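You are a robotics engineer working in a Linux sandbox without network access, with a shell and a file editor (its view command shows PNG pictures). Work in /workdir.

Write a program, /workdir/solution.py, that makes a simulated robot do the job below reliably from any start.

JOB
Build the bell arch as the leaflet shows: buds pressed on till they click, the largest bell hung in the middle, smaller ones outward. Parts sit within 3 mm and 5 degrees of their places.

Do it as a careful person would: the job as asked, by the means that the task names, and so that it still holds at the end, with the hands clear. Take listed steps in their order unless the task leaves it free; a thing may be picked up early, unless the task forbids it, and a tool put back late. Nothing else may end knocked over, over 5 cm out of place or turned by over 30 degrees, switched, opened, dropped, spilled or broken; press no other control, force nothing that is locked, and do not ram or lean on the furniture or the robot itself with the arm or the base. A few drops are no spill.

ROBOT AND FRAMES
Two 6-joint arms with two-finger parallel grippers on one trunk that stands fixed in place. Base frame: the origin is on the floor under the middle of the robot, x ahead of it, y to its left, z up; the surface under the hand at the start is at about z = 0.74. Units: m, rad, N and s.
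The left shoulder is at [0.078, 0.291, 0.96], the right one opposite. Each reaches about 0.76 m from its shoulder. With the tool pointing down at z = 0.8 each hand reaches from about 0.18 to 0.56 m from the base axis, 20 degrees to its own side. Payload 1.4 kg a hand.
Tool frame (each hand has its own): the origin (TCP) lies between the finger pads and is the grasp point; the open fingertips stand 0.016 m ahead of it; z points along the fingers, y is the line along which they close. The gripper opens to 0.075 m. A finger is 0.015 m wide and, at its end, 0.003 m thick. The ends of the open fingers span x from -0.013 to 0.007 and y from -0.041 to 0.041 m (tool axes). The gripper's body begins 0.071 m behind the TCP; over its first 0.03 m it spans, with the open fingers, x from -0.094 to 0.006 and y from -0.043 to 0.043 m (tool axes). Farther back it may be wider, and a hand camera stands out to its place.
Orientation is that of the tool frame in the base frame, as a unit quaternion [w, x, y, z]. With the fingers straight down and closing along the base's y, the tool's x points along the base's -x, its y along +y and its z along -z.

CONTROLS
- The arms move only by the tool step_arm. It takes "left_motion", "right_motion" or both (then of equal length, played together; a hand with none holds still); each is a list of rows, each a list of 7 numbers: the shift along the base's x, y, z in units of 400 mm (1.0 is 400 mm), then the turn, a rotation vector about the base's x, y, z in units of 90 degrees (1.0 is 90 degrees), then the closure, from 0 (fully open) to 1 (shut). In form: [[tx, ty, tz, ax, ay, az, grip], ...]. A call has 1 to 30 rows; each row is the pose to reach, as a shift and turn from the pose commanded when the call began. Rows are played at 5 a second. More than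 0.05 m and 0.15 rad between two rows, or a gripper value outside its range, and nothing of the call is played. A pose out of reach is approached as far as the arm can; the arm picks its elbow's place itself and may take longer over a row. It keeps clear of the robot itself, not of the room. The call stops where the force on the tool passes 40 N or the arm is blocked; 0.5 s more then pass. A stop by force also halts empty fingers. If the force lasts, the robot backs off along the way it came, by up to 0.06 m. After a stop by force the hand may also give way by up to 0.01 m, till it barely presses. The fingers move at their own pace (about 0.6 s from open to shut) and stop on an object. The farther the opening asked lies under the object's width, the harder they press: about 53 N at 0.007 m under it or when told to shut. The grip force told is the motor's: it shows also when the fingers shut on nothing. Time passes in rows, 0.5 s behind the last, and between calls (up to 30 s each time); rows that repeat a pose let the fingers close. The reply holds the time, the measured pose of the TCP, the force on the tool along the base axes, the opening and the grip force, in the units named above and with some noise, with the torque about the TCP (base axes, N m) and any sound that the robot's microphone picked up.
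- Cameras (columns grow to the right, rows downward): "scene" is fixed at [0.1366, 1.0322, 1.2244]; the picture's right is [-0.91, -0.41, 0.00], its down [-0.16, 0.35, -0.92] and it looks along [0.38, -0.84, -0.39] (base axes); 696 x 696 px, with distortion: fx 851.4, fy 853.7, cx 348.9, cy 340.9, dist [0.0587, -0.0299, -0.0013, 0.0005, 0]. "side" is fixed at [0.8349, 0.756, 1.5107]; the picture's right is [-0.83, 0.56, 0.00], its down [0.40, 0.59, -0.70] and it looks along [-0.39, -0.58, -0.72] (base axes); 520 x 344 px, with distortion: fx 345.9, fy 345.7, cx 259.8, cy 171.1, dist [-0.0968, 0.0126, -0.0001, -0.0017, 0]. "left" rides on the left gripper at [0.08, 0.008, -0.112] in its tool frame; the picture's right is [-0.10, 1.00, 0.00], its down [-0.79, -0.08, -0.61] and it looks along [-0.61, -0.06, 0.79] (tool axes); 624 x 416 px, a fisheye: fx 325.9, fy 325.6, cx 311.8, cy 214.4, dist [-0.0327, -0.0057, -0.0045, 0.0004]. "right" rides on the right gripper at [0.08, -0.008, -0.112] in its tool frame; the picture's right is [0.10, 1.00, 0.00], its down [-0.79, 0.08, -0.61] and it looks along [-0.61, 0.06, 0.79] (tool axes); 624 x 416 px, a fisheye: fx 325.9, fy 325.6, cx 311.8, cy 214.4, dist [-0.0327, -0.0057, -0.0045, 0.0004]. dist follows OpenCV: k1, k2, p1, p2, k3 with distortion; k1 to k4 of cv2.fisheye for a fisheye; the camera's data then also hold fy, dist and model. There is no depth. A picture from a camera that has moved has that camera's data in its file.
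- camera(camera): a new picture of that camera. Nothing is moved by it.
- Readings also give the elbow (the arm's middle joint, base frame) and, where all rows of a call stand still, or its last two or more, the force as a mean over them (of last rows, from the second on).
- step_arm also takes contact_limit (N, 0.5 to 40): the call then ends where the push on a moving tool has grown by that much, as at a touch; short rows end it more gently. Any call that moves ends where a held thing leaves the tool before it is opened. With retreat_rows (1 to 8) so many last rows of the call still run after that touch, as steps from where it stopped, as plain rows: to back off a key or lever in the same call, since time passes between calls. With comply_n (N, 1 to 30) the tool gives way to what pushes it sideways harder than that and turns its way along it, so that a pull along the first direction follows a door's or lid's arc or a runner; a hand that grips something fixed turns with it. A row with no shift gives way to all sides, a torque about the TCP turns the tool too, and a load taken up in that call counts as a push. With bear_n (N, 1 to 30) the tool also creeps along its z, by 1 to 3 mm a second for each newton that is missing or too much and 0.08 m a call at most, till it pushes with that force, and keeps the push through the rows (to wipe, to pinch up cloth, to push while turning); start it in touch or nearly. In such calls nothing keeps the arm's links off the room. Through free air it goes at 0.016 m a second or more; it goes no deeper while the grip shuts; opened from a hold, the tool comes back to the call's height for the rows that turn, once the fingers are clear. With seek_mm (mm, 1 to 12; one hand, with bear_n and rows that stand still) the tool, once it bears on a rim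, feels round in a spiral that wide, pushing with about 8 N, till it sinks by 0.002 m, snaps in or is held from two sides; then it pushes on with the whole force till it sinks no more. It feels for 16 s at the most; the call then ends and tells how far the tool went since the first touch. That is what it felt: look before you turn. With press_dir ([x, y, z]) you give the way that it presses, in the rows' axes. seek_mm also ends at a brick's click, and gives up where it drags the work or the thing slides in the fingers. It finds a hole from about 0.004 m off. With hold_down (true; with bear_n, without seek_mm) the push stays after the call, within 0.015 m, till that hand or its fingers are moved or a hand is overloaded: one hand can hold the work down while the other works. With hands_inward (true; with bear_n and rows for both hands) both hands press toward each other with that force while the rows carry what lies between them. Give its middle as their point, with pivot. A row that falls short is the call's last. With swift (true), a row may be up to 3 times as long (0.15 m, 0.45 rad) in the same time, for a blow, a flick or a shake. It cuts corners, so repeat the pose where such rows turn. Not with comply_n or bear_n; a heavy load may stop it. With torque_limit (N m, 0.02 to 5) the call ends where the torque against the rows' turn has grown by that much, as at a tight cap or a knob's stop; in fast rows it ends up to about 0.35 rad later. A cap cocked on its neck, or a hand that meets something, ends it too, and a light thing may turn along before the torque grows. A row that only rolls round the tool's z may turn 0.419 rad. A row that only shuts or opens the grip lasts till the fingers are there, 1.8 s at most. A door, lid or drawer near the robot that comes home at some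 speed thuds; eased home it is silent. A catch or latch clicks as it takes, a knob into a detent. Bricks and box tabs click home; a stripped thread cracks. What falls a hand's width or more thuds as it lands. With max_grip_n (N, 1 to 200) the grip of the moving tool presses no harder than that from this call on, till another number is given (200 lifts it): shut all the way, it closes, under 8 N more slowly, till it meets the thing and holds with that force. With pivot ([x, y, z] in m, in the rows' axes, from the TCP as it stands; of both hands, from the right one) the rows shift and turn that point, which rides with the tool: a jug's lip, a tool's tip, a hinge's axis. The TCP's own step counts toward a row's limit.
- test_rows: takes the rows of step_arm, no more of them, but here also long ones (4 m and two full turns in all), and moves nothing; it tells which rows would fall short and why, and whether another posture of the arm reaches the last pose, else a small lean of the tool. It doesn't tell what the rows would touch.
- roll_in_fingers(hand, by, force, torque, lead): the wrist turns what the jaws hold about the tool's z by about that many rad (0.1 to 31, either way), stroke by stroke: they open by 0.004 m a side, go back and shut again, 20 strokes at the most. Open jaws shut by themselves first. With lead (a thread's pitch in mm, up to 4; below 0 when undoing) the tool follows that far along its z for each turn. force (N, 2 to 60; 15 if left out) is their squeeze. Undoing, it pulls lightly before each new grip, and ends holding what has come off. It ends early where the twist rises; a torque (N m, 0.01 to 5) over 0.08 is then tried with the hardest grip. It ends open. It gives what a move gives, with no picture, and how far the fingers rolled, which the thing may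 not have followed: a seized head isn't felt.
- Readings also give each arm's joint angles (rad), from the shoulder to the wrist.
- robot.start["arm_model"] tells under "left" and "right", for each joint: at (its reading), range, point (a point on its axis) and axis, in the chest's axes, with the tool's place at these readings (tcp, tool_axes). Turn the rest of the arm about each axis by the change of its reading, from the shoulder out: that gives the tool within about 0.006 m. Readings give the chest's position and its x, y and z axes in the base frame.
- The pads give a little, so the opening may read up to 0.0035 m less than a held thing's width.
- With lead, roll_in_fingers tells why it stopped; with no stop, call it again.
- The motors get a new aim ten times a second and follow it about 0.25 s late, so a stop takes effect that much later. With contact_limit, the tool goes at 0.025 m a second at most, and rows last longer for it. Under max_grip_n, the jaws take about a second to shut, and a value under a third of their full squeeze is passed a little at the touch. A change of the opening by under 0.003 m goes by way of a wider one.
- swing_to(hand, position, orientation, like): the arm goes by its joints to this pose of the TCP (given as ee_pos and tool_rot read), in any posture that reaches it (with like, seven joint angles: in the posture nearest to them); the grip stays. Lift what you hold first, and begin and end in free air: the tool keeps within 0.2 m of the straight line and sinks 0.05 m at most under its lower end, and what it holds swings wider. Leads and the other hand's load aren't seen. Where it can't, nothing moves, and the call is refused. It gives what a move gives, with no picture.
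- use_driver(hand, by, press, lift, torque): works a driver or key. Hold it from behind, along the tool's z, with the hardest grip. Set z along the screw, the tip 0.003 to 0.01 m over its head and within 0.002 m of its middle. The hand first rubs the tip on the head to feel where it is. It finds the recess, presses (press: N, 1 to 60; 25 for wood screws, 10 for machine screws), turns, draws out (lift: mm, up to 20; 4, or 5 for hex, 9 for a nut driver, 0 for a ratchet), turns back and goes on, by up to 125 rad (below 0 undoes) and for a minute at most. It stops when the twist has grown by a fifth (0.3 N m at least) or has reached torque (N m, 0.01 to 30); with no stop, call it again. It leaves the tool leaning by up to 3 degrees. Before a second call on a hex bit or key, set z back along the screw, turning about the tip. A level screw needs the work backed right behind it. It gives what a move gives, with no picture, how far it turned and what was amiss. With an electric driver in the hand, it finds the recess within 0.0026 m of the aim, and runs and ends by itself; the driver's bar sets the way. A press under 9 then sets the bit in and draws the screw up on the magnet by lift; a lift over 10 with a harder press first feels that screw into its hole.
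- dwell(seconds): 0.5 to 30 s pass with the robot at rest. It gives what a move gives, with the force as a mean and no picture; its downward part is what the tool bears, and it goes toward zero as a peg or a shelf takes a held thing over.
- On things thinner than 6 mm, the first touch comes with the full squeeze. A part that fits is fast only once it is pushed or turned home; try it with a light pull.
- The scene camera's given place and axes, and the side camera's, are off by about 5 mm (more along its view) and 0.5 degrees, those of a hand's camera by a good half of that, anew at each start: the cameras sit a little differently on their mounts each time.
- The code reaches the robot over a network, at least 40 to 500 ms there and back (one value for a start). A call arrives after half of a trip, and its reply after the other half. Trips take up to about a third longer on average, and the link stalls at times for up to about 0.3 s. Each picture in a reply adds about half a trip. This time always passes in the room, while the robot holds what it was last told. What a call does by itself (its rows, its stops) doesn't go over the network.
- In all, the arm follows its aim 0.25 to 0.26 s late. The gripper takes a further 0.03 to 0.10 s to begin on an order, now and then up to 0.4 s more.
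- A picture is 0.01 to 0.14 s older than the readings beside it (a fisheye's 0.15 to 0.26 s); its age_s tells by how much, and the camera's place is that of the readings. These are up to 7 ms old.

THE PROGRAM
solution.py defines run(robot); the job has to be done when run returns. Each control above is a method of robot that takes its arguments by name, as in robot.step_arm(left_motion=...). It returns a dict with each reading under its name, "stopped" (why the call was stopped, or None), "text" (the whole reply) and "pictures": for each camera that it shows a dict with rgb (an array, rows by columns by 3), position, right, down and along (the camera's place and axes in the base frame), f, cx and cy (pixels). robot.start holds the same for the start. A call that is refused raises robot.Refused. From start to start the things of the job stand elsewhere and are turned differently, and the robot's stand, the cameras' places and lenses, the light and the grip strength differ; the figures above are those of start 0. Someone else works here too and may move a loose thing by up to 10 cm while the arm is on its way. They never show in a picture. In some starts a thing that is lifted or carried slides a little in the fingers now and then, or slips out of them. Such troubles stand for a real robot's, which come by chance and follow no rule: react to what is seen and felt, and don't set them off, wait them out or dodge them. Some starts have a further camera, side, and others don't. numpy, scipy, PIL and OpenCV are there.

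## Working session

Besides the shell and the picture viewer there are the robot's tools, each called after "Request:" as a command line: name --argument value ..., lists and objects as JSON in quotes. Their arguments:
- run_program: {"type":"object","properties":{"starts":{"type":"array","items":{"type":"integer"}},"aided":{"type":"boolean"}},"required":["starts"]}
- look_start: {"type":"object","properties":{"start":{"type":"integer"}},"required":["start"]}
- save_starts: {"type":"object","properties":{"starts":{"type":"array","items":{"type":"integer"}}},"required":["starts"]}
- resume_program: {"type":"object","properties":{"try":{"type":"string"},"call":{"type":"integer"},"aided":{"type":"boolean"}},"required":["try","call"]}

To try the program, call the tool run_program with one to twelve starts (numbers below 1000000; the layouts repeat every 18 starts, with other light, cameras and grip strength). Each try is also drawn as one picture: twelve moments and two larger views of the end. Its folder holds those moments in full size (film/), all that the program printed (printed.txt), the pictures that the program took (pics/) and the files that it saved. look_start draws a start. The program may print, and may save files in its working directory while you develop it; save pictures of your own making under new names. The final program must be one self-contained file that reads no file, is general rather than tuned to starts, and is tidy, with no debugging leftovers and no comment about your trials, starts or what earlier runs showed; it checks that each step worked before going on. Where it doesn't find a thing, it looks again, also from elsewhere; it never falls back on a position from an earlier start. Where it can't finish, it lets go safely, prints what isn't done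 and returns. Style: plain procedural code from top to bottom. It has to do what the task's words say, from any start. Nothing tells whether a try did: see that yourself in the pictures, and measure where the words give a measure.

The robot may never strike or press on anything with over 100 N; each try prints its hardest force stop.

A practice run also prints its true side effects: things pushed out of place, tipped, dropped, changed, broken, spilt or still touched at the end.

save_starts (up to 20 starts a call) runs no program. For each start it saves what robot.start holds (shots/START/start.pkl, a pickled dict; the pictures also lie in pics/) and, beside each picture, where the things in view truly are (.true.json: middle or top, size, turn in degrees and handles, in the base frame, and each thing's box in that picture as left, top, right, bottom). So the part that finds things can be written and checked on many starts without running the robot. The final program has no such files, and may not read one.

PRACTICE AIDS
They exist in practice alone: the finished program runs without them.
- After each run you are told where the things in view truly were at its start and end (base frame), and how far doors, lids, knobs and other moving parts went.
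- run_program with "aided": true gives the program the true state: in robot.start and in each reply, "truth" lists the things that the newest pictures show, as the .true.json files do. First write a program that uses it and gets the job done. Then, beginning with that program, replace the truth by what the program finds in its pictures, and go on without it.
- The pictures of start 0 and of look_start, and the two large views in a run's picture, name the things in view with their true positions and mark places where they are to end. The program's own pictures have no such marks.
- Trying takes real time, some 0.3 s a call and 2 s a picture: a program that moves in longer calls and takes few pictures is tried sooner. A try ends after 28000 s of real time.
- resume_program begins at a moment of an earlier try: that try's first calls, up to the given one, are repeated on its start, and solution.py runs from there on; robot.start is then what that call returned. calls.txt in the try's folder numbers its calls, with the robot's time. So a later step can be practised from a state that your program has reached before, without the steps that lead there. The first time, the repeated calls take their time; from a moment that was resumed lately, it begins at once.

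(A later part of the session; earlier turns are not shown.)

```bash
cd /workdir && cat src/10_geometry.py src/15_sizes.py src/20_shapes.py
```

```text
from itertools import combinations
from types import SimpleNamespace

import cv2
import numpy as np
from scipy.spatial.transform import Rotation

HANDS = ("left", "right")
SIDE = {"left": 1.0, "right": -1.0}
UP = np.array([0.0, 0.0, 1.0])
MM = 0.001
DEG = np.pi / 180


# ---------------------------------------------------------------- frames

def turn(axis, angle):
    """Rotation matrices about the x, y or z axis (0, 1, 2) for an array of angles."""
    angle = np.asarray(angle, float)
    i, j = (axis + 1) % 3, (axis + 2) % 3
    R = np.zeros(angle.shape + (3, 3))
    R[..., axis, axis] = 1
    R[..., i, i] = R[..., j, j] = np.cos(angle)
    R[..., j, i] = np.sin(angle)
    R[..., i, j] = -np.sin(angle)
    return R


def frame(R=np.eye(3), p=(0.0, 0.0, 0.0)):
    R, p = np.asarray(R, float), np.asarray(p, float)
    T = np.zeros(np.broadcast_shapes(R.shape[:-2], p.shape[:-1]) + (4, 4))
    T[..., :3, :3], T[..., :3, 3], T[..., 3, 3] = R, p, 1
    return T


def inverse(T):
    return np.linalg.inv(T)


def apply(T, points):
    return np.asarray(points, float) @ T[:3, :3].T + T[:3, 3]


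def shifted(T, by):
    T = T.copy()
    T[..., :3, 3] += by
    return T


def unit(v):
    v = np.asarray(v, float)
    return v / (np.linalg.norm(v, axis=-1, keepdims=True) + 1e-12)


def rotation(vector):
    return Rotation.from_rotvec(vector).as_matrix()


def rotvec(R):
    return Rotation.from_matrix(R).as_rotvec()


def wrap(angle, period=2 * np.pi):
    return (angle + period / 2) % period - period / 2


def yaw_of(T):
    return np.arctan2(T[1, 0], T[0, 0])


def flat_frame(x, y, z, yaw):
    return frame(turn(2, yaw), (x, y, z))


def blend(A, B, share):
    """Poses between A and B, for an array of shares."""
    share = np.asarray(share, float)[:, None]
    R = rotation(share * rotvec(B[:3, :3] @ A[:3, :3].T)) @ A[:3, :3]
    return frame(R, A[:3, 3] + share * (B[:3, 3] - A[:3, 3]))


# ---------------------------------------------------------------- kinematics

TOOL_DOWN = np.diag([-1.0, 1.0, -1.0])
WRIST_TO_TCP = np.array([0.044, 0.0, 0.1663])
JOINT_LOW = np.array([-2.2, -1.53, 0.3, -1.53, -1.53, -2.05])
JOINT_HIGH = np.array([2.2, 2.05, 3.0, 1.53, 1.53, 2.05])


def arm_base(hand):
    return frame(p=(0.06, 0.3 * SIDE[hand], 0.96))


def links(base, q):
    """Shoulder, elbow, fourth joint and wrist, the axes of the fourth link, and the tool's pose."""
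    q = np.asarray(q, float)
    A = base[:3, :3] @ turn(2, q[..., 0])
    shoulder = base[:3, 3] + A @ [0.02, 0, 0]
    elbow = shoulder + A @ turn(1, q[..., 1]) @ [0, 0, 0.264]
    fourth = elbow + A @ turn(1, q[..., 1] + q[..., 2] - np.pi / 2) @ [0.245, 0, 0.06]
    B = A @ turn(1, q[..., 1] + q[..., 2] + q[..., 3] - np.pi)
    wrist = fourth + B @ [0, 0, -0.074]
    R = B @ turn(0, q[..., 4]) @ turn(2, q[..., 5]) @ TOOL_DOWN
    return shoulder, elbow, fourth, wrist, B, frame(R, wrist + R @ WRIST_TO_TCP)


def tool_pose(base, q):
    return links(base, q)[-1]


def solve_joints(base, T):
    """Joint angles for an array of tool poses; NaN where the arm is too short."""
    T = inverse(base) @ T
    R = T[..., :3, :3]
    w = T[..., :3, 3] - R @ WRIST_TO_TCP
    heading = np.arctan2(w[..., 1], w[..., 0])
    M = turn(2, -heading) @ R @ TOOL_DOWN
    pitch = np.arctan2(M[..., 0, 2], M[..., 2, 2])
    out = np.hypot(w[..., 0], w[..., 1]) - 0.02 + 0.074 * np.sin(pitch)
    up = w[..., 2] + 0.074 * np.cos(pitch)
    upper, fore = 0.264, np.hypot(0.245, 0.06)
    cosine = (out ** 2 + up ** 2 - upper ** 2 - fore ** 2) / (2 * upper * fore)
    bend = np.arccos(np.where(np.abs(cosine) <= 1, cosine, np.nan))
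    lean = np.arctan2(out, up) - np.arctan2(fore * np.sin(bend), upper + fore * np.cos(bend))
    elbow = bend + np.arctan2(0.06, 0.245)
    return np.stack([heading, lean, elbow, pitch + np.pi - lean - elbow,
                     np.arcsin(np.clip(-M[..., 1, 2], -1, 1)), np.arctan2(M[..., 1, 0], M[..., 1, 1])], -1)


def joint_room(arm, q):
    """How far the tightest joint is from its end; negative where the pose is out of reach."""
    low, high = JOINT_LOW + np.maximum(arm.offsets, 0), JOINT_HIGH + np.minimum(arm.offsets, 0)
    return np.nan_to_num(np.minimum(q - low, high - q).min(-1), nan=-1.0)


def tool_axes(yaw, tilt, roll=0.0):
    """Tool axes: heading yaw, fingers tilted forward from straight down, then rolled about themselves."""
    return turn(2, yaw) @ turn(1, -np.asarray(tilt, float)) @ turn(2, roll) @ TOOL_DOWN


def gravity_torques(q):
    """Rough torques of the arm's own weight about its joints."""
    shoulder, elbow, fourth, wrist, B, T = links(frame(), q)
    side = turn(2, q[0])[:, 1]
    joints = [(shoulder, side), (elbow, side), (fourth, side), (wrist, B[:, 0])]
    masses = [(1.2, (shoulder + elbow) / 2), (1.0, (elbow + fourth) / 2), (0.45, (fourth + wrist) / 2),
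              (1.1, wrist + 0.06 * T[:3, 2])]
    torques = np.zeros(6)
    for j, (point, axis) in enumerate(joints):
        moment = sum(mass * (centre - point) for mass, centre in masses[j:])
        torques[j + 1] = 9.81 * (moment[0] * axis[1] - moment[1] * axis[0])
    return torques


# ---------------------------------------------------------------- sizes of the kit (in mm)

BELLS = {"large": (21.5, 61), "medium": (18, 55.2), "small": (15, 50), "tiny": (12, 44.9)}
BELL_SKIRT = [(1, 0), (0.912, 0.1), (0.802, 0.28), (0.72, 0.5), (0.649, 0.72), (0.508, 0.85), (0.305, 0.95)]
BELL_HEAD, BELL_NECK, RING_RADIUS, RING_WIRE = 23.6, 3.7, 9.5, 1.77
BUD_PROFILE = [(0, 0), (10.7, 0), (10.7, 12.5), (6.6, 15.2), (10.2, 21.1), (8.9, 28), (2.9, 35.4), (1, 41), (0, 41)]
POST_PROFILE = [(0, 0), (7.1, 0), (7.1, 19), (14.5, 19), (15, 29.2), (9.4, 32.7), (12.9, 45.3), (13, 56), (9.9, 86), (8.7, 117.2),
                (12.9, 122.5), (8.5, 128), (13.4, 136.2), (14, 144.7), (4.7, 144.7), (4.7, 176.4), (3.7, 178.8), (0, 178.8)]
POST_BAND = (19.3, 27.6)
PLINTH_STEP, PLINTH_TOP, SOCKET_X, SOCKET_RADIUS, SPAN = 13.2, (85.8, 377.0), 18.0, 8.0, 165.2
BAR, BORE_RADIUS, CREST_X = (21.8, 21.7), 5.2, (2.7, 10.0)
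CREST = [(0, 63.3), (10, 58.2), (20.4, 53.4), (29.5, 47.7), (40.1, 40.4), (54.5, 43.2), (63.6, 42.1), (79.8, 39.7), (89.2, 34.1),
         (95.9, 30.6), (110.5, 34.4), (128.3, 30), (133.6, 25)]
HOOK, HOOK_PITCH, HOOK_WIRE = [(-11, 13.5), (-29.5, 13.5), (-38.5, 7.8), (-48.1, 14.9)], 43.0, 1.75
SHOULDER, HUNG_RING, ENTRY = 145.1, 2.8, {"post": 19.0, "lintel": 33.7, "bud": 12.0}
STEADY_TILT = {"bud": 18, "large": 30, "medium": 28, "small": 26, "tiny": 24}
LEAFLET, RIB = (420.0, 134.0, 265.0, 193.0), (-65.5, 100.0, 30.0, 10.0, 9.0)
TABLE_TOP, FELT_TOP, STAND = 0.74, 0.758, (324.0, 960.0, 805.0, 865.0)
FELT_HALF, CUP = (154.5, 424.7), (100.3, 260.2, 40.0, 12.6, 8.1)
FINGER_OUTER = [(6.4, 0, 16), (6.4, 2.63, 16), (6.4, 7.55, -10.9), (6.4, 18.8, -38), (6.4, 25, -50), (6.4, 25, -66)]
FINGER_INNER = [(6.4, 0, 16), (-4.5, 0, 16), (-14, 0, 6), (-28.9, 0.87, -10), (-44, 1.8, -28), (-92, 2, -48), (-92, 2, -66)]


# ---------------------------------------------------------------- shapes of the parts (in mm)
# A shape lists the edges that a camera can see of it and a grid of the space that it fills.
# Long things have y along their length and x away from the viewer; turned things have z as their axis.

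WOOD, BRASS, FELT, DARK, GREY, CREASE, PAPER = range(7)
X_AXIS, Y_AXIS = np.eye(3)[:2]


def along(points, step=1.0):
    """Points spaced along a polyline, with its direction at each."""
    points = np.asarray(points, float)
    spots, ways = [], []
    for a, b in zip(points[:-1], points[1:]):
        count = max(int(round(np.linalg.norm(b - a) / step)), 1)
        spots.append(a + (np.arange(count)[:, None] + 0.5) / count * (b - a))
        ways.append(np.tile(unit(b - a), (count, 1)))
    return np.vstack(spots), np.vstack(ways)


def edge(spots, ways, face_a, face_b, stuff, inner=CREASE, outward=None):
    """An edge between two faces. stuff lies inside it where it is an outline, inner where both faces show."""
    outward = np.add(face_a, face_b) if outward is None else outward
    columns = [np.broadcast_to(c, (len(spots), np.shape(c)[-1])) for c in (spots, ways, face_a, face_b, outward, [stuff, inner])]
    return {"edges": np.hstack(columns)}


def circle(radius, count):
    angle = np.arange(count) * 2 * np.pi / count
    out = np.c_[np.cos(angle), np.sin(angle), np.zeros(count)]
    return radius * out, out, np.cross(UP, out)


def lathe(profile, stuff):
    """A turned body from its (radius, height) corners."""
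    profile = np.array(profile, float)
    spots, ways = along(profile, 0.8)
    normals = unit(np.diff(profile, axis=0)[:, ::-1] * [1, -1])
    pieces = [{"cones": np.c_[spots, ways[:, 1], -ways[:, 0], np.full(len(spots), stuff)],
               "fills": [lambda p, grow: (np.hypot(p[..., 0], p[..., 1]) < np.interp(p[..., 2], *profile[1:-1, ::-1].T) + grow)
                         & (np.abs(p[..., 2] - profile[[0, -1], 1].mean()) < np.ptp(profile[:, 1]) / 2 + grow)]}]
    for (radius, height), a, b in zip(profile[1:-1], normals[:-1], normals[1:]):
        if a[0] * b[1] - a[1] * b[0] > 0:
            ring, out, way = circle(radius, int(7 * radius) + 6)
            pieces.append(edge(ring + height * UP, way, a[0] * out + a[1] * UP, b[0] * out + b[1] * UP, stuff,
                               CREASE if a @ b < 0.5 and stuff == WOOD else -1))
    return pieces


def wire(points, radius):
    spots, ways = along(points, 0.8)
    return [{"wires": np.c_[spots, ways, np.full(len(spots), radius)],
             "balls": np.c_[spots, np.full(len(spots), radius)]}]


def slab(front, back, top, bottom):
    """A wooden slab between two values of x, with a flat underside and an upper outline of (y, z) corners."""
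    top = np.array(top, float)
    corners = np.vstack([[top[0, 0], bottom], top, [top[-1, 0], bottom], [top[0, 0], bottom]])
    normals = np.c_[np.zeros(len(corners) - 1), unit(np.diff(corners, axis=0)[:, ::-1] * [-1, 1])]
    pieces = [{"fills": [lambda p, grow: (np.abs(p[..., 0] - (front + back) / 2) < (back - front) / 2 + grow)
                         & (np.abs(p[..., 1] - top[[0, -1], 0].mean()) < np.ptp(top[:, 0]) / 2 + grow)
                         & (p[..., 2] > bottom - 0.6) & (p[..., 2] < np.interp(p[..., 1], *top.T) + grow)]}]
    for k, normal in enumerate(normals):
        for x, face in ((front, -X_AXIS), (back, X_AXIS)):
            pieces.append(edge(*along([(x, *corners[k]), (x, *corners[k + 1])], 1.5), face, normal, WOOD))
        if normal @ normals[k - 1] < 0.3:
            pieces.append(edge(*along([(front, *corners[k]), (back, *corners[k])]), normal, normals[k - 1], WOOD))
    return pieces


def block(x, y, length_x, length_y, bottom, top):
    return slab(x - length_x / 2, x + length_x / 2, [(y - length_y / 2, top), (y + length_y / 2, top)], bottom)


def hole(centre, radius):
    ring, out, way = circle(radius, 48)
    return [edge(ring + centre, way, UP, UP, DARK, DARK, out)]


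def build(pieces, grid=True):
    shape = {}
    for key, width, lengths in (("edges", 17, [0, 1, 2]), ("cones", 5, [0, 1]), ("wires", 7, [0, 1, 2, 6])):
        shape[key] = np.vstack([np.zeros((0, width))] + [piece[key] for piece in pieces if key in piece])
        shape[key][:, lengths] *= MM
    if grid:
        spots = np.vstack([shape["edges"][:, :3], shape["wires"][:, :3]]) / MM
        low, high = np.floor(spots.min(0)) - 4, np.ceil(spots.max(0)) + 4
        cell = float(np.ceil((np.prod(high - low) / 3e6) ** 0.5))
        cells = np.stack(np.meshgrid(*[np.arange(a, b + 1, cell, dtype=np.float32) for a, b in zip(low, high)], indexing="ij"), -1)
        filled = np.zeros(cells.shape[:3], np.uint8)
        for level, grow in ((1, 1.5), (2, -0.9 * cell)):
            for piece in pieces:
                for fill in piece.get("fills", []):
                    filled[fill(cells, grow)] = level
                for ball in piece.get("balls", []):
                    near = tuple(slice(max(c - 4, 0), c + 5) for c in np.round((ball[:3] - low) / cell).astype(int))
                    filled[near][np.linalg.norm(cells[near] - ball[:3], axis=-1) < ball[3] + grow] = level
        shape.update(grid=filled, low=low * MM, high=high * MM, cell=cell * MM)
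        core = cells[filled == 2]
        shape["core"] = core[np.random.default_rng(0).integers(len(core), size=60)] * MM if len(core) else None
        shape["area"] = (len(core) * cell ** 3) ** (2 / 3)
    spots = np.vstack([shape["edges"][:, :3], shape["wires"][:, :3]]
                      + [circle(radius, 8)[0] + height * UP for radius, height in shape["cones"][::8, :2]])
    spacing = 0.006 + 0.03 * np.ptp(spots, axis=0).max()
    shape["spots"], shape["skin"] = spots, spots[np.unique(spots // spacing, axis=0, return_index=True)[1]]
    return shape


def bell_pieces(radius, height):
    body = height - BELL_HEAD
    skirt = [(radius * r, body * z) for r, z in BELL_SKIRT]
    ring = circle(RING_RADIUS, 36)[0][:, [2, 0, 1]] + (height - RING_RADIUS - RING_WIRE) * UP
    return (lathe([(0, 0)] + skirt + [(BELL_NECK, body), (BELL_NECK, body + 3.5), (0, body + 3.5)], BRASS)
            + wire(np.vstack([ring, ring[:1]]), RING_WIRE))


def post_pieces():
    pieces = lathe(POST_PROFILE, WOOD)
    for height, outward in ((POST_BAND[0], -UP), (POST_BAND[1], UP)):
        ring, out, way = circle(POST_PROFILE[3][0], 80)
        pieces.append(edge(ring + height * UP, way, out, out, BRASS, BRASS, outward))
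    return pieces


def plinth_pieces():
    return (block(0, 0, 100, 390, 0, PLINTH_STEP) + block(0, 0, *PLINTH_TOP, PLINTH_STEP, 35)
            + [piece for side in (-1, 1) for piece in hole((SOCKET_X, side * SPAN, 35), SOCKET_RADIUS)])


def lintel_pieces():
    crest = [(-y, z) for y, z in CREST[::-1]] + CREST[1:]
    pieces = block(0, 0, BAR[0], 370, 0, BAR[1]) + slab(*CREST_X, crest, BAR[1])
    for side in (-1, 1):
        pieces += hole((0, side * SPAN, BAR[1]), BORE_RADIUS)
    for k in range(-3, 4):
        pieces += wire([(x, k * HOOK_PITCH, z) for x, z in HOOK], HOOK_WIRE)
    return pieces


def board_pieces():
    x, y = FELT_HALF
    corners = np.array([(-x, -y, 0), (x, -y, 0), (x, y, 0), (-x, y, 0), (-x, -y, 0)])
    spots, ways = along(corners, 2.0)
    pieces = [edge(spots, ways, UP, UP, FELT, FELT, np.cross(ways, UP))]
    for side in (-1, 1):
        pieces += block(CUP[0], side * CUP[1], CUP[2], CUP[2], 0, CUP[3]) + hole((CUP[0], side * CUP[1], CUP[3]), CUP[4])
    return pieces


def leaflet_pieces():
    """The card that leans back from its front edge, which lies along y."""
    half, run, height = LEAFLET[0] / 2, LEAFLET[1], LEAFLET[2]
    spots, ways = along([(run, half, height), (0, half, 0), (0, -half, 0), (run, -half, height)], 4.0)
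    face = unit((-height, 0, run))
    return [edge(spots, ways, face, face, PAPER, PAPER, np.cross(ways, face)),
            {"fills": [lambda p, grow: (p[..., 0] > p[..., 2] * run / height + 2) & (np.abs(p[..., 1]) < half + grow)]}]


def finger_pieces(side):
    """One finger, its inner face at y = 0."""
    pieces = []
    for points, outward in ((FINGER_OUTER, (0.3, 1, 0.6)), (FINGER_INNER, (0, -1, 0.3))):
        corners, outward = np.array(points) * [1, side, 1], np.array(outward) * [1, side, 1]
        pieces += [edge(*along(corners[:-2]), X_AXIS, -X_AXIS, GREY, GREY, outward), edge(*along(corners[-3:]), UP, UP, -1, -1)]
    heights, thick = np.array(FINGER_OUTER)[:0:-1, [2, 1]].T
    depths, back = np.array(FINGER_INNER)[:0:-1, [2, 0]].T
    pieces.append({"fills": [lambda p, grow: (side * p[..., 1] > -grow) & (side * p[..., 1] < np.interp(p[..., 2], heights, thick) + grow)
                             & (p[..., 0] < 6.4 + grow) & (p[..., 0] > np.interp(p[..., 2], depths, back) - grow) & (p[..., 2] < 16 + grow)]})
    return pieces


def make_shapes():
    shapes = {kind: build(bell_pieces(*size)) for kind, size in BELLS.items()}
    shapes.update(post=build(post_pieces()), bud=build(lathe(BUD_PROFILE, BRASS)), plinth=build(plinth_pieces()),
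                  lintel=build(lintel_pieces()), board=build(board_pieces()), leaflet=build(leaflet_pieces()),
                  finger_a=build(finger_pieces(1)), finger_b=build(finger_pieces(-1)), stand=build(block(0, 0, *STAND)))
    return shapes
```

```bash
cd /workdir && cat src/70_plan.py
```

```text
# ---------------------------------------------------------------- choosing grips and places

def blocks_of(kind):
    """Boxes and cylinders (middle, half sizes; in mm) that enclose a thing."""
    if kind in BELLS:
        radius, height = BELLS[kind]
        body = height - BELL_HEAD
        return [((0, 0, 0.1 * body), (radius, 0.1 * body)), ((0, 0, 0.35 * body), (0.83 * radius, 0.15 * body)),
                ((0, 0, 0.7 * body), (0.7 * radius, 0.2 * body)), ((0, 0, height - 13), (2, 11.3, 13))]
    return {"post": [((0, 0, 10), (7, 10)), ((0, 0, 82), (14.5, 63)), ((0, 0, 162), (5, 17))],
            "bud": [((0, 0, 14), (11, 14)), ((0, 0, 34), (6, 7))],
            "plinth": [((0, 0, 6.5), (50, 195, 6.5)), ((0, 0, 24), (44, 188, 11))],
            "lintel": [((0, 0, 11), (11, 185, 11)), ((6, 0, 33), (4, 134, 11)), ((6, 0, 52), (4, 30, 11))]
            + [((-30, k * HOOK_PITCH, 12.5), (20, 2, 5)) for k in range(-3, 4)],
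            "leaflet": [((20, 0, 149), (20, LEAFLET[0] / 2, 149))]}[kind]


def solids_of(thing):
    """A thing's blocks, grown by a margin that is wider round what topples easily."""
    T = thing.T @ frame(turn(1, np.arctan2(LEAFLET[1], LEAFLET[2]))) if thing.kind == "leaflet" else thing.T
    shaky = thing.kind == "post" and not thing.placed and T[2, 2] > 0.5
    margin = 0.008 if shaky else 0.004 if thing.kind == "leaflet" else 0.0 if thing.placed else 0.002
    return [solid(T, np.array(middle) * MM, np.array(half) * MM, margin) for middle, half in blocks_of(thing.kind)]


def ground_solids(job):
    blocks = [((0, 0, -9), (FELT_HALF[0] + 5, FELT_HALF[1] + 5, 9))]
    for x, y, length, width, height in (RIB, (*CUP[:3], *CUP[2:4])):
        blocks += [((x, side * y, height / 2), (length / 2, width / 2, height / 2)) for side in (-1, 1)]
    return ([solid(job.board, np.array(middle) * MM, np.array(half) * MM) for middle, half in blocks]
            + [solid(frame(), (0.6, 0, TABLE_TOP - 0.05), (0.6, 1.5, 0.05))])


def obstacles(job, arm, *ignored):
    return fixed_solids(arm.hand) + [part for thing in others(job, *ignored) for part in solids_of(thing)]


def new_grip(name, point, widths, tilt, headings, cost, depth=9.0, force=200.0):
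    """A way to hold a thing: tool poses in its frame, all alike by the thing's symmetry."""
    R = tool_axes(np.array(headings) * DEG, tilt * DEG)
    return SimpleNamespace(name=name, tilt=tilt, widths=np.array(widths) * MM, gap=(widths[1] + 15) * MM, cost=cost, force=force,
                           point=np.array(point) * MM, poses=frame(R, (point - R @ (-1.0, 0, depth)) * MM))


def grips_of(kind):
    round_about, sideways = np.arange(0, 360, 10), [*range(-135, -35, 7), *range(44, 150, 7)]
    if kind == "post":
        return ([new_grip("pin", (0, 0, 160), (6, 13), tilt, round_about, abs(tilt - 15) / 120)
                 for tilt in (-65, -58, -52, -47, -43, -30, -15, 0, 10, 20, 27, 40, 50)]
                + [new_grip("belly", (0, 0, 48), (21, 31), tilt, round_about, 0.4, 10.0) for tilt in sideways])
    if kind == "bud":
        return ([new_grip("base", (0, 0, 13.5), (17, 25), tilt, round_about, abs(tilt - 30) / 100, 9.5) for tilt in range(-20, 60, 10)]
                + [new_grip("side", (0, 0, 10), (17, 25), tilt, round_about, 0.3, 11.0) for tilt in sideways])
    if kind == "lintel":
        return ([new_grip("crest", (6.3, 0, 45), (4, 11), tilt, [heading], 0.1 + abs(tilt) / 200, 5)
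                 for heading in (90, -90) for tilt in (-15, 0, 15, 30)]
                + [new_grip("hooks", (-35, side * HOOK_PITCH / 2, 11), (43, 50), tilt, [heading], abs(tilt - best) / 100)
                   for side in (-1, 1) for heading, best, tilts in ((0, 35, (20, 28, 35, 42, 50)), (180, 10, (0, 8, 16, 24))) for tilt in tilts])
    radius, height = BELLS[kind]
    ring, body = height - RING_RADIUS - RING_WIRE, height - BELL_HEAD
    return ([new_grip("ring", (0, 0, ring), (18, 26), tilt, (0, 180), abs(tilt - 35) / 150, 7, 20.0) for tilt in range(-20, 50, 10)]
            + [new_grip("skirt", (0, 0, 0.5 * body), (1.3 * radius - 3, 2 * radius + 3), tilt, (heading, heading + 180),
                        0.3 + abs(wrap(heading, 180)) / 300, 11.5, 20.0)
               for tilt in [-20, 0, 15, 30] + sideways for heading in range(0, 180, 15)])


def rate(job, arm, ways, openings, solids):
    """A mark for each row of tool poses: higher with more room for the joints and the hand, -inf where it will not do."""
    q = solve_joints(arm.base, ways)
    joints = joint_room(arm, q).min(1)
    marks = 0.5 * np.minimum(joints / 0.25, 1) - 0.1 * np.abs(q[..., 4:]).sum(2).max(1)
    valid, least = np.flatnonzero(joints > 0.03), np.full(len(ways), 0.012)
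    for stage in range(ways.shape[1]):
        centres, radii = arm_balls(arm, q[valid, stage], openings[valid])
        above = gaps(centres, radii - 0.003 * (radii < 0.0037), ground_solids(job)) > 0.001
        valid, centres = valid[above], centres[above]
        as_read = arm_balls(SimpleNamespace(base=arm_base(arm.hand)), q[valid, stage] - arm.offsets, openings[valid])
        least[valid] = np.min([least[valid], gaps(centres, radii, solids), gaps(*as_read, fixed_solids(arm.hand)) - 0.006], 0)
        valid = valid[least[valid] > 0.001]
    marks = np.where(np.isin(np.arange(len(ways)), valid), marks + least / 0.012, -np.inf)
    for hand, T in job.refused:
        if hand == arm.hand:
            marks -= 0.6 * (np.abs(ways[:, 0] - T)[:, :3].max(1) @ (1, 1, 1, 10) < 0.7)
    return marks


def backed(T, by=0.045):
    return T @ frame(p=(0, 0, -by))


def new_spot(T, approach, pitches=(0,), pivot=(0.0, 0.0, 0.0), **more):
    """Where a thing lies or is to go, the shifts that it comes by, and how far it may be pitched about pivot when let go."""
    return SimpleNamespace(**dict(dict(T=T, approach=np.array(approach), pitches=pitches, pivot=pivot, goal=False, cost=0.0), **more))


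def pitched(job, kind, spot, tools, pitch):
    """Tool poses turned about their own y through the spot's pivot; a thing set down like that keeps its height."""
    pivot = apply(spot.T, spot.pivot)
    R = rotation(tools[:, :3, 1] * pitch * DEG)
    lift = 0.0 if spot.goal else job.shapes[kind]["spots"][:, 0].max() * abs(np.sin(pitch * DEG))
    return frame(R @ tools[:, :3, :3], pivot + lift * UP + (R @ (tools[:, :3, 3] - pivot)[..., None])[..., 0])


def in_sight(arm, tools, point):
    """Whether the hand's camera has a point in its picture, for an array of tool poses."""
    x, y, z = ((inverse(tools) @ np.r_[point, 1])[:, :3] - arm.mount[:3, 3]).T
    return (np.abs(np.arctan2(-x, z) - 26 * DEG) < 25 * DEG) & (np.abs(y) < z)


def choices(job, arm, thing, spot, numbers):
    """For those of the numbered grips that will do at this spot: (mark, tool pose, pitch)."""
    grips = job.grips[thing.kind]
    numbers = [k for k in numbers if not (spot.goal and grips[k].name == "crest")]
    if not numbers:
        return {}
    plain = spot.T @ np.concatenate([grips[k].poses for k in numbers])
    owner = np.tile(np.concatenate([[k] * len(grips[k].poses) for k in numbers]), len(spot.pitches))
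    pitches = np.repeat(spot.pitches, len(plain))
    tools = np.concatenate([pitched(job, thing.kind, spot, plain, pitch) for pitch in spot.pitches])
    solids = obstacles(job, arm, thing)
    if grips[numbers[0]].name == "hooks":
        solids += solids_of(SimpleNamespace(kind="lintel", T=spot.T, placed=True))[:3]
    ways = np.stack([tools, backed(tools)] + [shifted(tools, by) for by in spot.approach], 1)
    marks = rate(job, arm, ways, np.array([grip.gap for grip in grips])[owner], solids) - np.abs(pitches) / 60 - spot.cost
    if spot.goal:
        marks[~in_sight(arm, tools, apply(spot.T, spot.pivot))] = -np.inf
    return {owner[n]: (marks[n] - grips[owner[n]].cost, tools[n], pitches[n]) for n in np.argsort(marks) if np.isfinite(marks[n])}


def all_choices(job, thing, spot, wanted=None):
    """The same for both hands, under the key (hand, grip's number)."""
    grips, found = job.grips[thing.kind], {}
    for hand in HANDS:
        for name in sorted({grip.name for grip in grips}):
            numbers = [k for k, grip in enumerate(grips) if grip.name == name and (wanted is None or (hand, k) in wanted)]
            found.update({(hand, k): choice for k, choice in choices(job, job.arms[hand], thing, spot, numbers).items()})
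    return found


def lying_at(T):
    """The spot from which a thing is lifted: straight up, or a little toward the robot if it does not stand."""
    return new_spot(T, [0.035 * UP - 0.012 * X_AXIS * (T[2, 2] < 0.9)])


def in_socket(plinth, slot):
    return plinth @ frame(p=np.array([SOCKET_X, slot * SPAN, 35 - ENTRY["post"]]) * MM)


def goals_of(job, kind):
    """The free places of this kind of part in the arch."""
    plinth = things_of(job, "plinth")[0].T
    shoulders = {post.slot: apply(post.T, SHOULDER * MM * UP) for post in things_of(job, "post") if post.placed}
    if kind == "post":
        spots = [new_spot(in_socket(plinth, slot), [0.026 * UP, 0.05 * UP], slot=slot) for slot in (-1, 1)]
    elif kind == "lintel":
        span = shoulders[1] - shoulders[-1]
        axes = np.array([unit(np.cross(span, UP)), unit(span), np.cross(unit(np.cross(span, UP)), unit(span))]).T
        spots = [new_spot(frame(axes, shoulders[-1] + span / 2), [0.047 * UP], slot=0)]
    elif kind == "bud":
        spots = [new_spot(frame(plinth[:3, :3], shoulders[slot] + BAR[1] * MM * UP), [0.027 * UP], slot=slot) for slot in (-1, 1)]
    else:
        lintel, ring = things_of(job, "lintel")[0].T, (BELLS[kind][1] - RING_RADIUS - RING_WIRE) * MM * UP
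        axes, number = turn(2, yaw_of(lintel)), list(BELLS).index(kind)
        spots = [new_spot(frame(axes, apply(lintel, np.array([HOOK[2][0], slot * HOOK_PITCH, HUNG_RING]) * MM) - ring),
                          np.array([(0, 0, 4), (-9, 0, 9.5), (-23, 0, 11)]) * MM @ axes.T, (0, -12, 12, -24, 24, -34, 34), ring, slot=slot)
                 for slot in sorted({-number, number})]
    taken = [thing.slot for thing in things_of(job, kind) if thing.placed]
    return [SimpleNamespace(**dict(vars(spot), goal=True)) for spot in spots if spot.slot not in taken]


def resting_spots(job, thing, near):
    """Free places on the felt or the plinth to put a thing down, those in the open and close to near first."""
    kind, skin = thing.kind, job.shapes[thing.kind]["skin"]
    plinth = things_of(job, "plinth")[0]
    places = [apply(job.board, (x, y, 0)) for x in np.arange(-0.12, 0.13, 0.04) for y in np.arange(-0.39, 0.4, 0.06)]
    places += [apply(plinth.T, (-0.024, y, 0.035)) for y in (-0.1, -0.05, 0, 0.05, 0.1) if not job.reserved]
    if kind == "lintel":
        turns = [turn(2, yaw_of(plinth.T) + yaw * DEG) for yaw in (0, 180, 20, -20)]
    else:
        standing = {"post": [], "bud": [0]}.get(kind, range(0, 180, 30))
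        lying = turn(1, (105 if kind in BELLS else 90) * DEG)
        turns = [turn(2, yaw * DEG) for yaw in standing] + [turn(2, yaw * DEG) @ lying for yaw in range(0, 360, 30)]
    tipped = np.array([0, -0.4, 0.4, -0.75, 0.75, -1, 1]) * STEADY_TILT.get(kind, 0)
    around = [part for other in others(job, thing, plinth) for part in solids_of(other)] + fixed_solids("left") + job.reserved
    room = gaps(np.array(places)[:, None] + 0.02 * UP, 0.0, around + solids_of(plinth))
    for k in np.argsort(np.linalg.norm((places - near)[:, :2], axis=1) - 3 * np.minimum(room, 0.08)):
        place = places[k]
        solids = around + ground_solids(job)[1:-1] + solids_of(plinth) * bool(place[2] < FELT_TOP + 0.01)
        for R in turns:
            T = frame(R, place - R @ (MIDDLE[kind] * MM * UP) * [1, 1, 0] - (skin @ R[2]).min() * UP)
            points, stands = apply(T, skin), R[2, 2] > 0.9
            low = points[points[:, 2] < place[2] + 0.002]
            level = np.all(np.abs(ground_height(job, low) - place[2]) < 0.005) and np.all(on_board(job, low, -0.012 if stands else -0.04))
            raised = points + np.maximum(place[2] + 0.008 - points[:, 2:], 0) * UP
            if level and (stands or place[2] < FELT_TOP + 0.01) and gaps(raised[None], 0.0, solids)[0] > 0.006:
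                yield new_spot(shifted(T, 0.001 * UP), [0.025 * UP], np.unique(tipped * stands), cost=0.0 if stands else 0.2)


def new_move(job, thing, key, take, spot, leave, onward=2.0):
    """A pick and place. Its mark goes mostly by the weakest of its two ends and of what is to follow."""
    weakest = min(take[0], leave[0], onward)
    return SimpleNamespace(thing=thing, hand=key[0], grip=job.grips[thing.kind][key[1]], take=take[1], spot=spot, leave=leave[1], pitch=leave[2],
                           weakest=weakest, mark=weakest + 0.2 * (take[0] + leave[0] + min(onward, 1.2)) - 0.5 * np.linalg.norm((thing.T - spot.T)[:3, 3]))


def best_move(moves):
    return max(filter(None, moves), key=lambda move: move.mark, default=None)


def plan_detour(job, thing, take, onward, near):
    """A move to a resting place where one of the onward grips can be taken, and the grips that lead to such places."""
    moves, useful, before = [], [], {}
    for spot in resting_spots(job, thing, near):
        retake = all_choices(job, thing, lying_at(spot.T), onward)
        if retake:
            useful.append((max(min(choice[0], onward[key]) for key, choice in retake.items()), spot))
            moves += [new_move(job, thing, key, take[key], spot, leave, useful[-1][0]) for key, leave in all_choices(job, thing, spot, take).items()]
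        if len(useful) > 150 or moves and best_move(moves).mark > 1.7 - 0.015 * len(useful):
            break
    for mark, spot in [] if moves else sorted(useful, key=lambda pair: -pair[0])[:60:4]:
        for key, leave in all_choices(job, thing, spot).items():
            before[key] = max(before.get(key, -np.inf), min(mark, leave[0]))
    return best_move(moves), before


def plan_move(job, kind):
    """The next pick and place on the way of a part of this kind into the arch, or None."""
    goals, routes = goals_of(job, kind), []
    for thing in (thing for thing in things_of(job, kind) if not thing.placed):
        take, leaves = all_choices(job, thing, lying_at(thing.T)), [all_choices(job, thing, spot) for spot in goals]
        direct = best_move(new_move(job, thing, key, take[key], spot, leave[key]) for spot, leave in zip(goals, leaves) for key in take if key in leave)
        routes.append((direct, thing, take, {key: max(leave[key][0] for leave in leaves if key in leave) for leave in leaves for key in leave}))
    direct = best_move(route[0] for route in routes)
    for _, thing, take, onward in (route for route in routes if direct is None or route[0] is direct):
        if direct and (direct.weakest > min(max(onward.values()), 0.9) - 0.2 or thing.moves > 3):
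            break
        for _ in range(1 if direct else 3):
            move, onward = plan_detour(job, thing, take, onward, 0.6 * goals[0].T[:3, 3] + 0.4 * thing.T[:3, 3]) if take and onward else (None, {})
            if move and (direct is None or move.weakest > direct.weakest + 0.15):
                return move
    return direct
```

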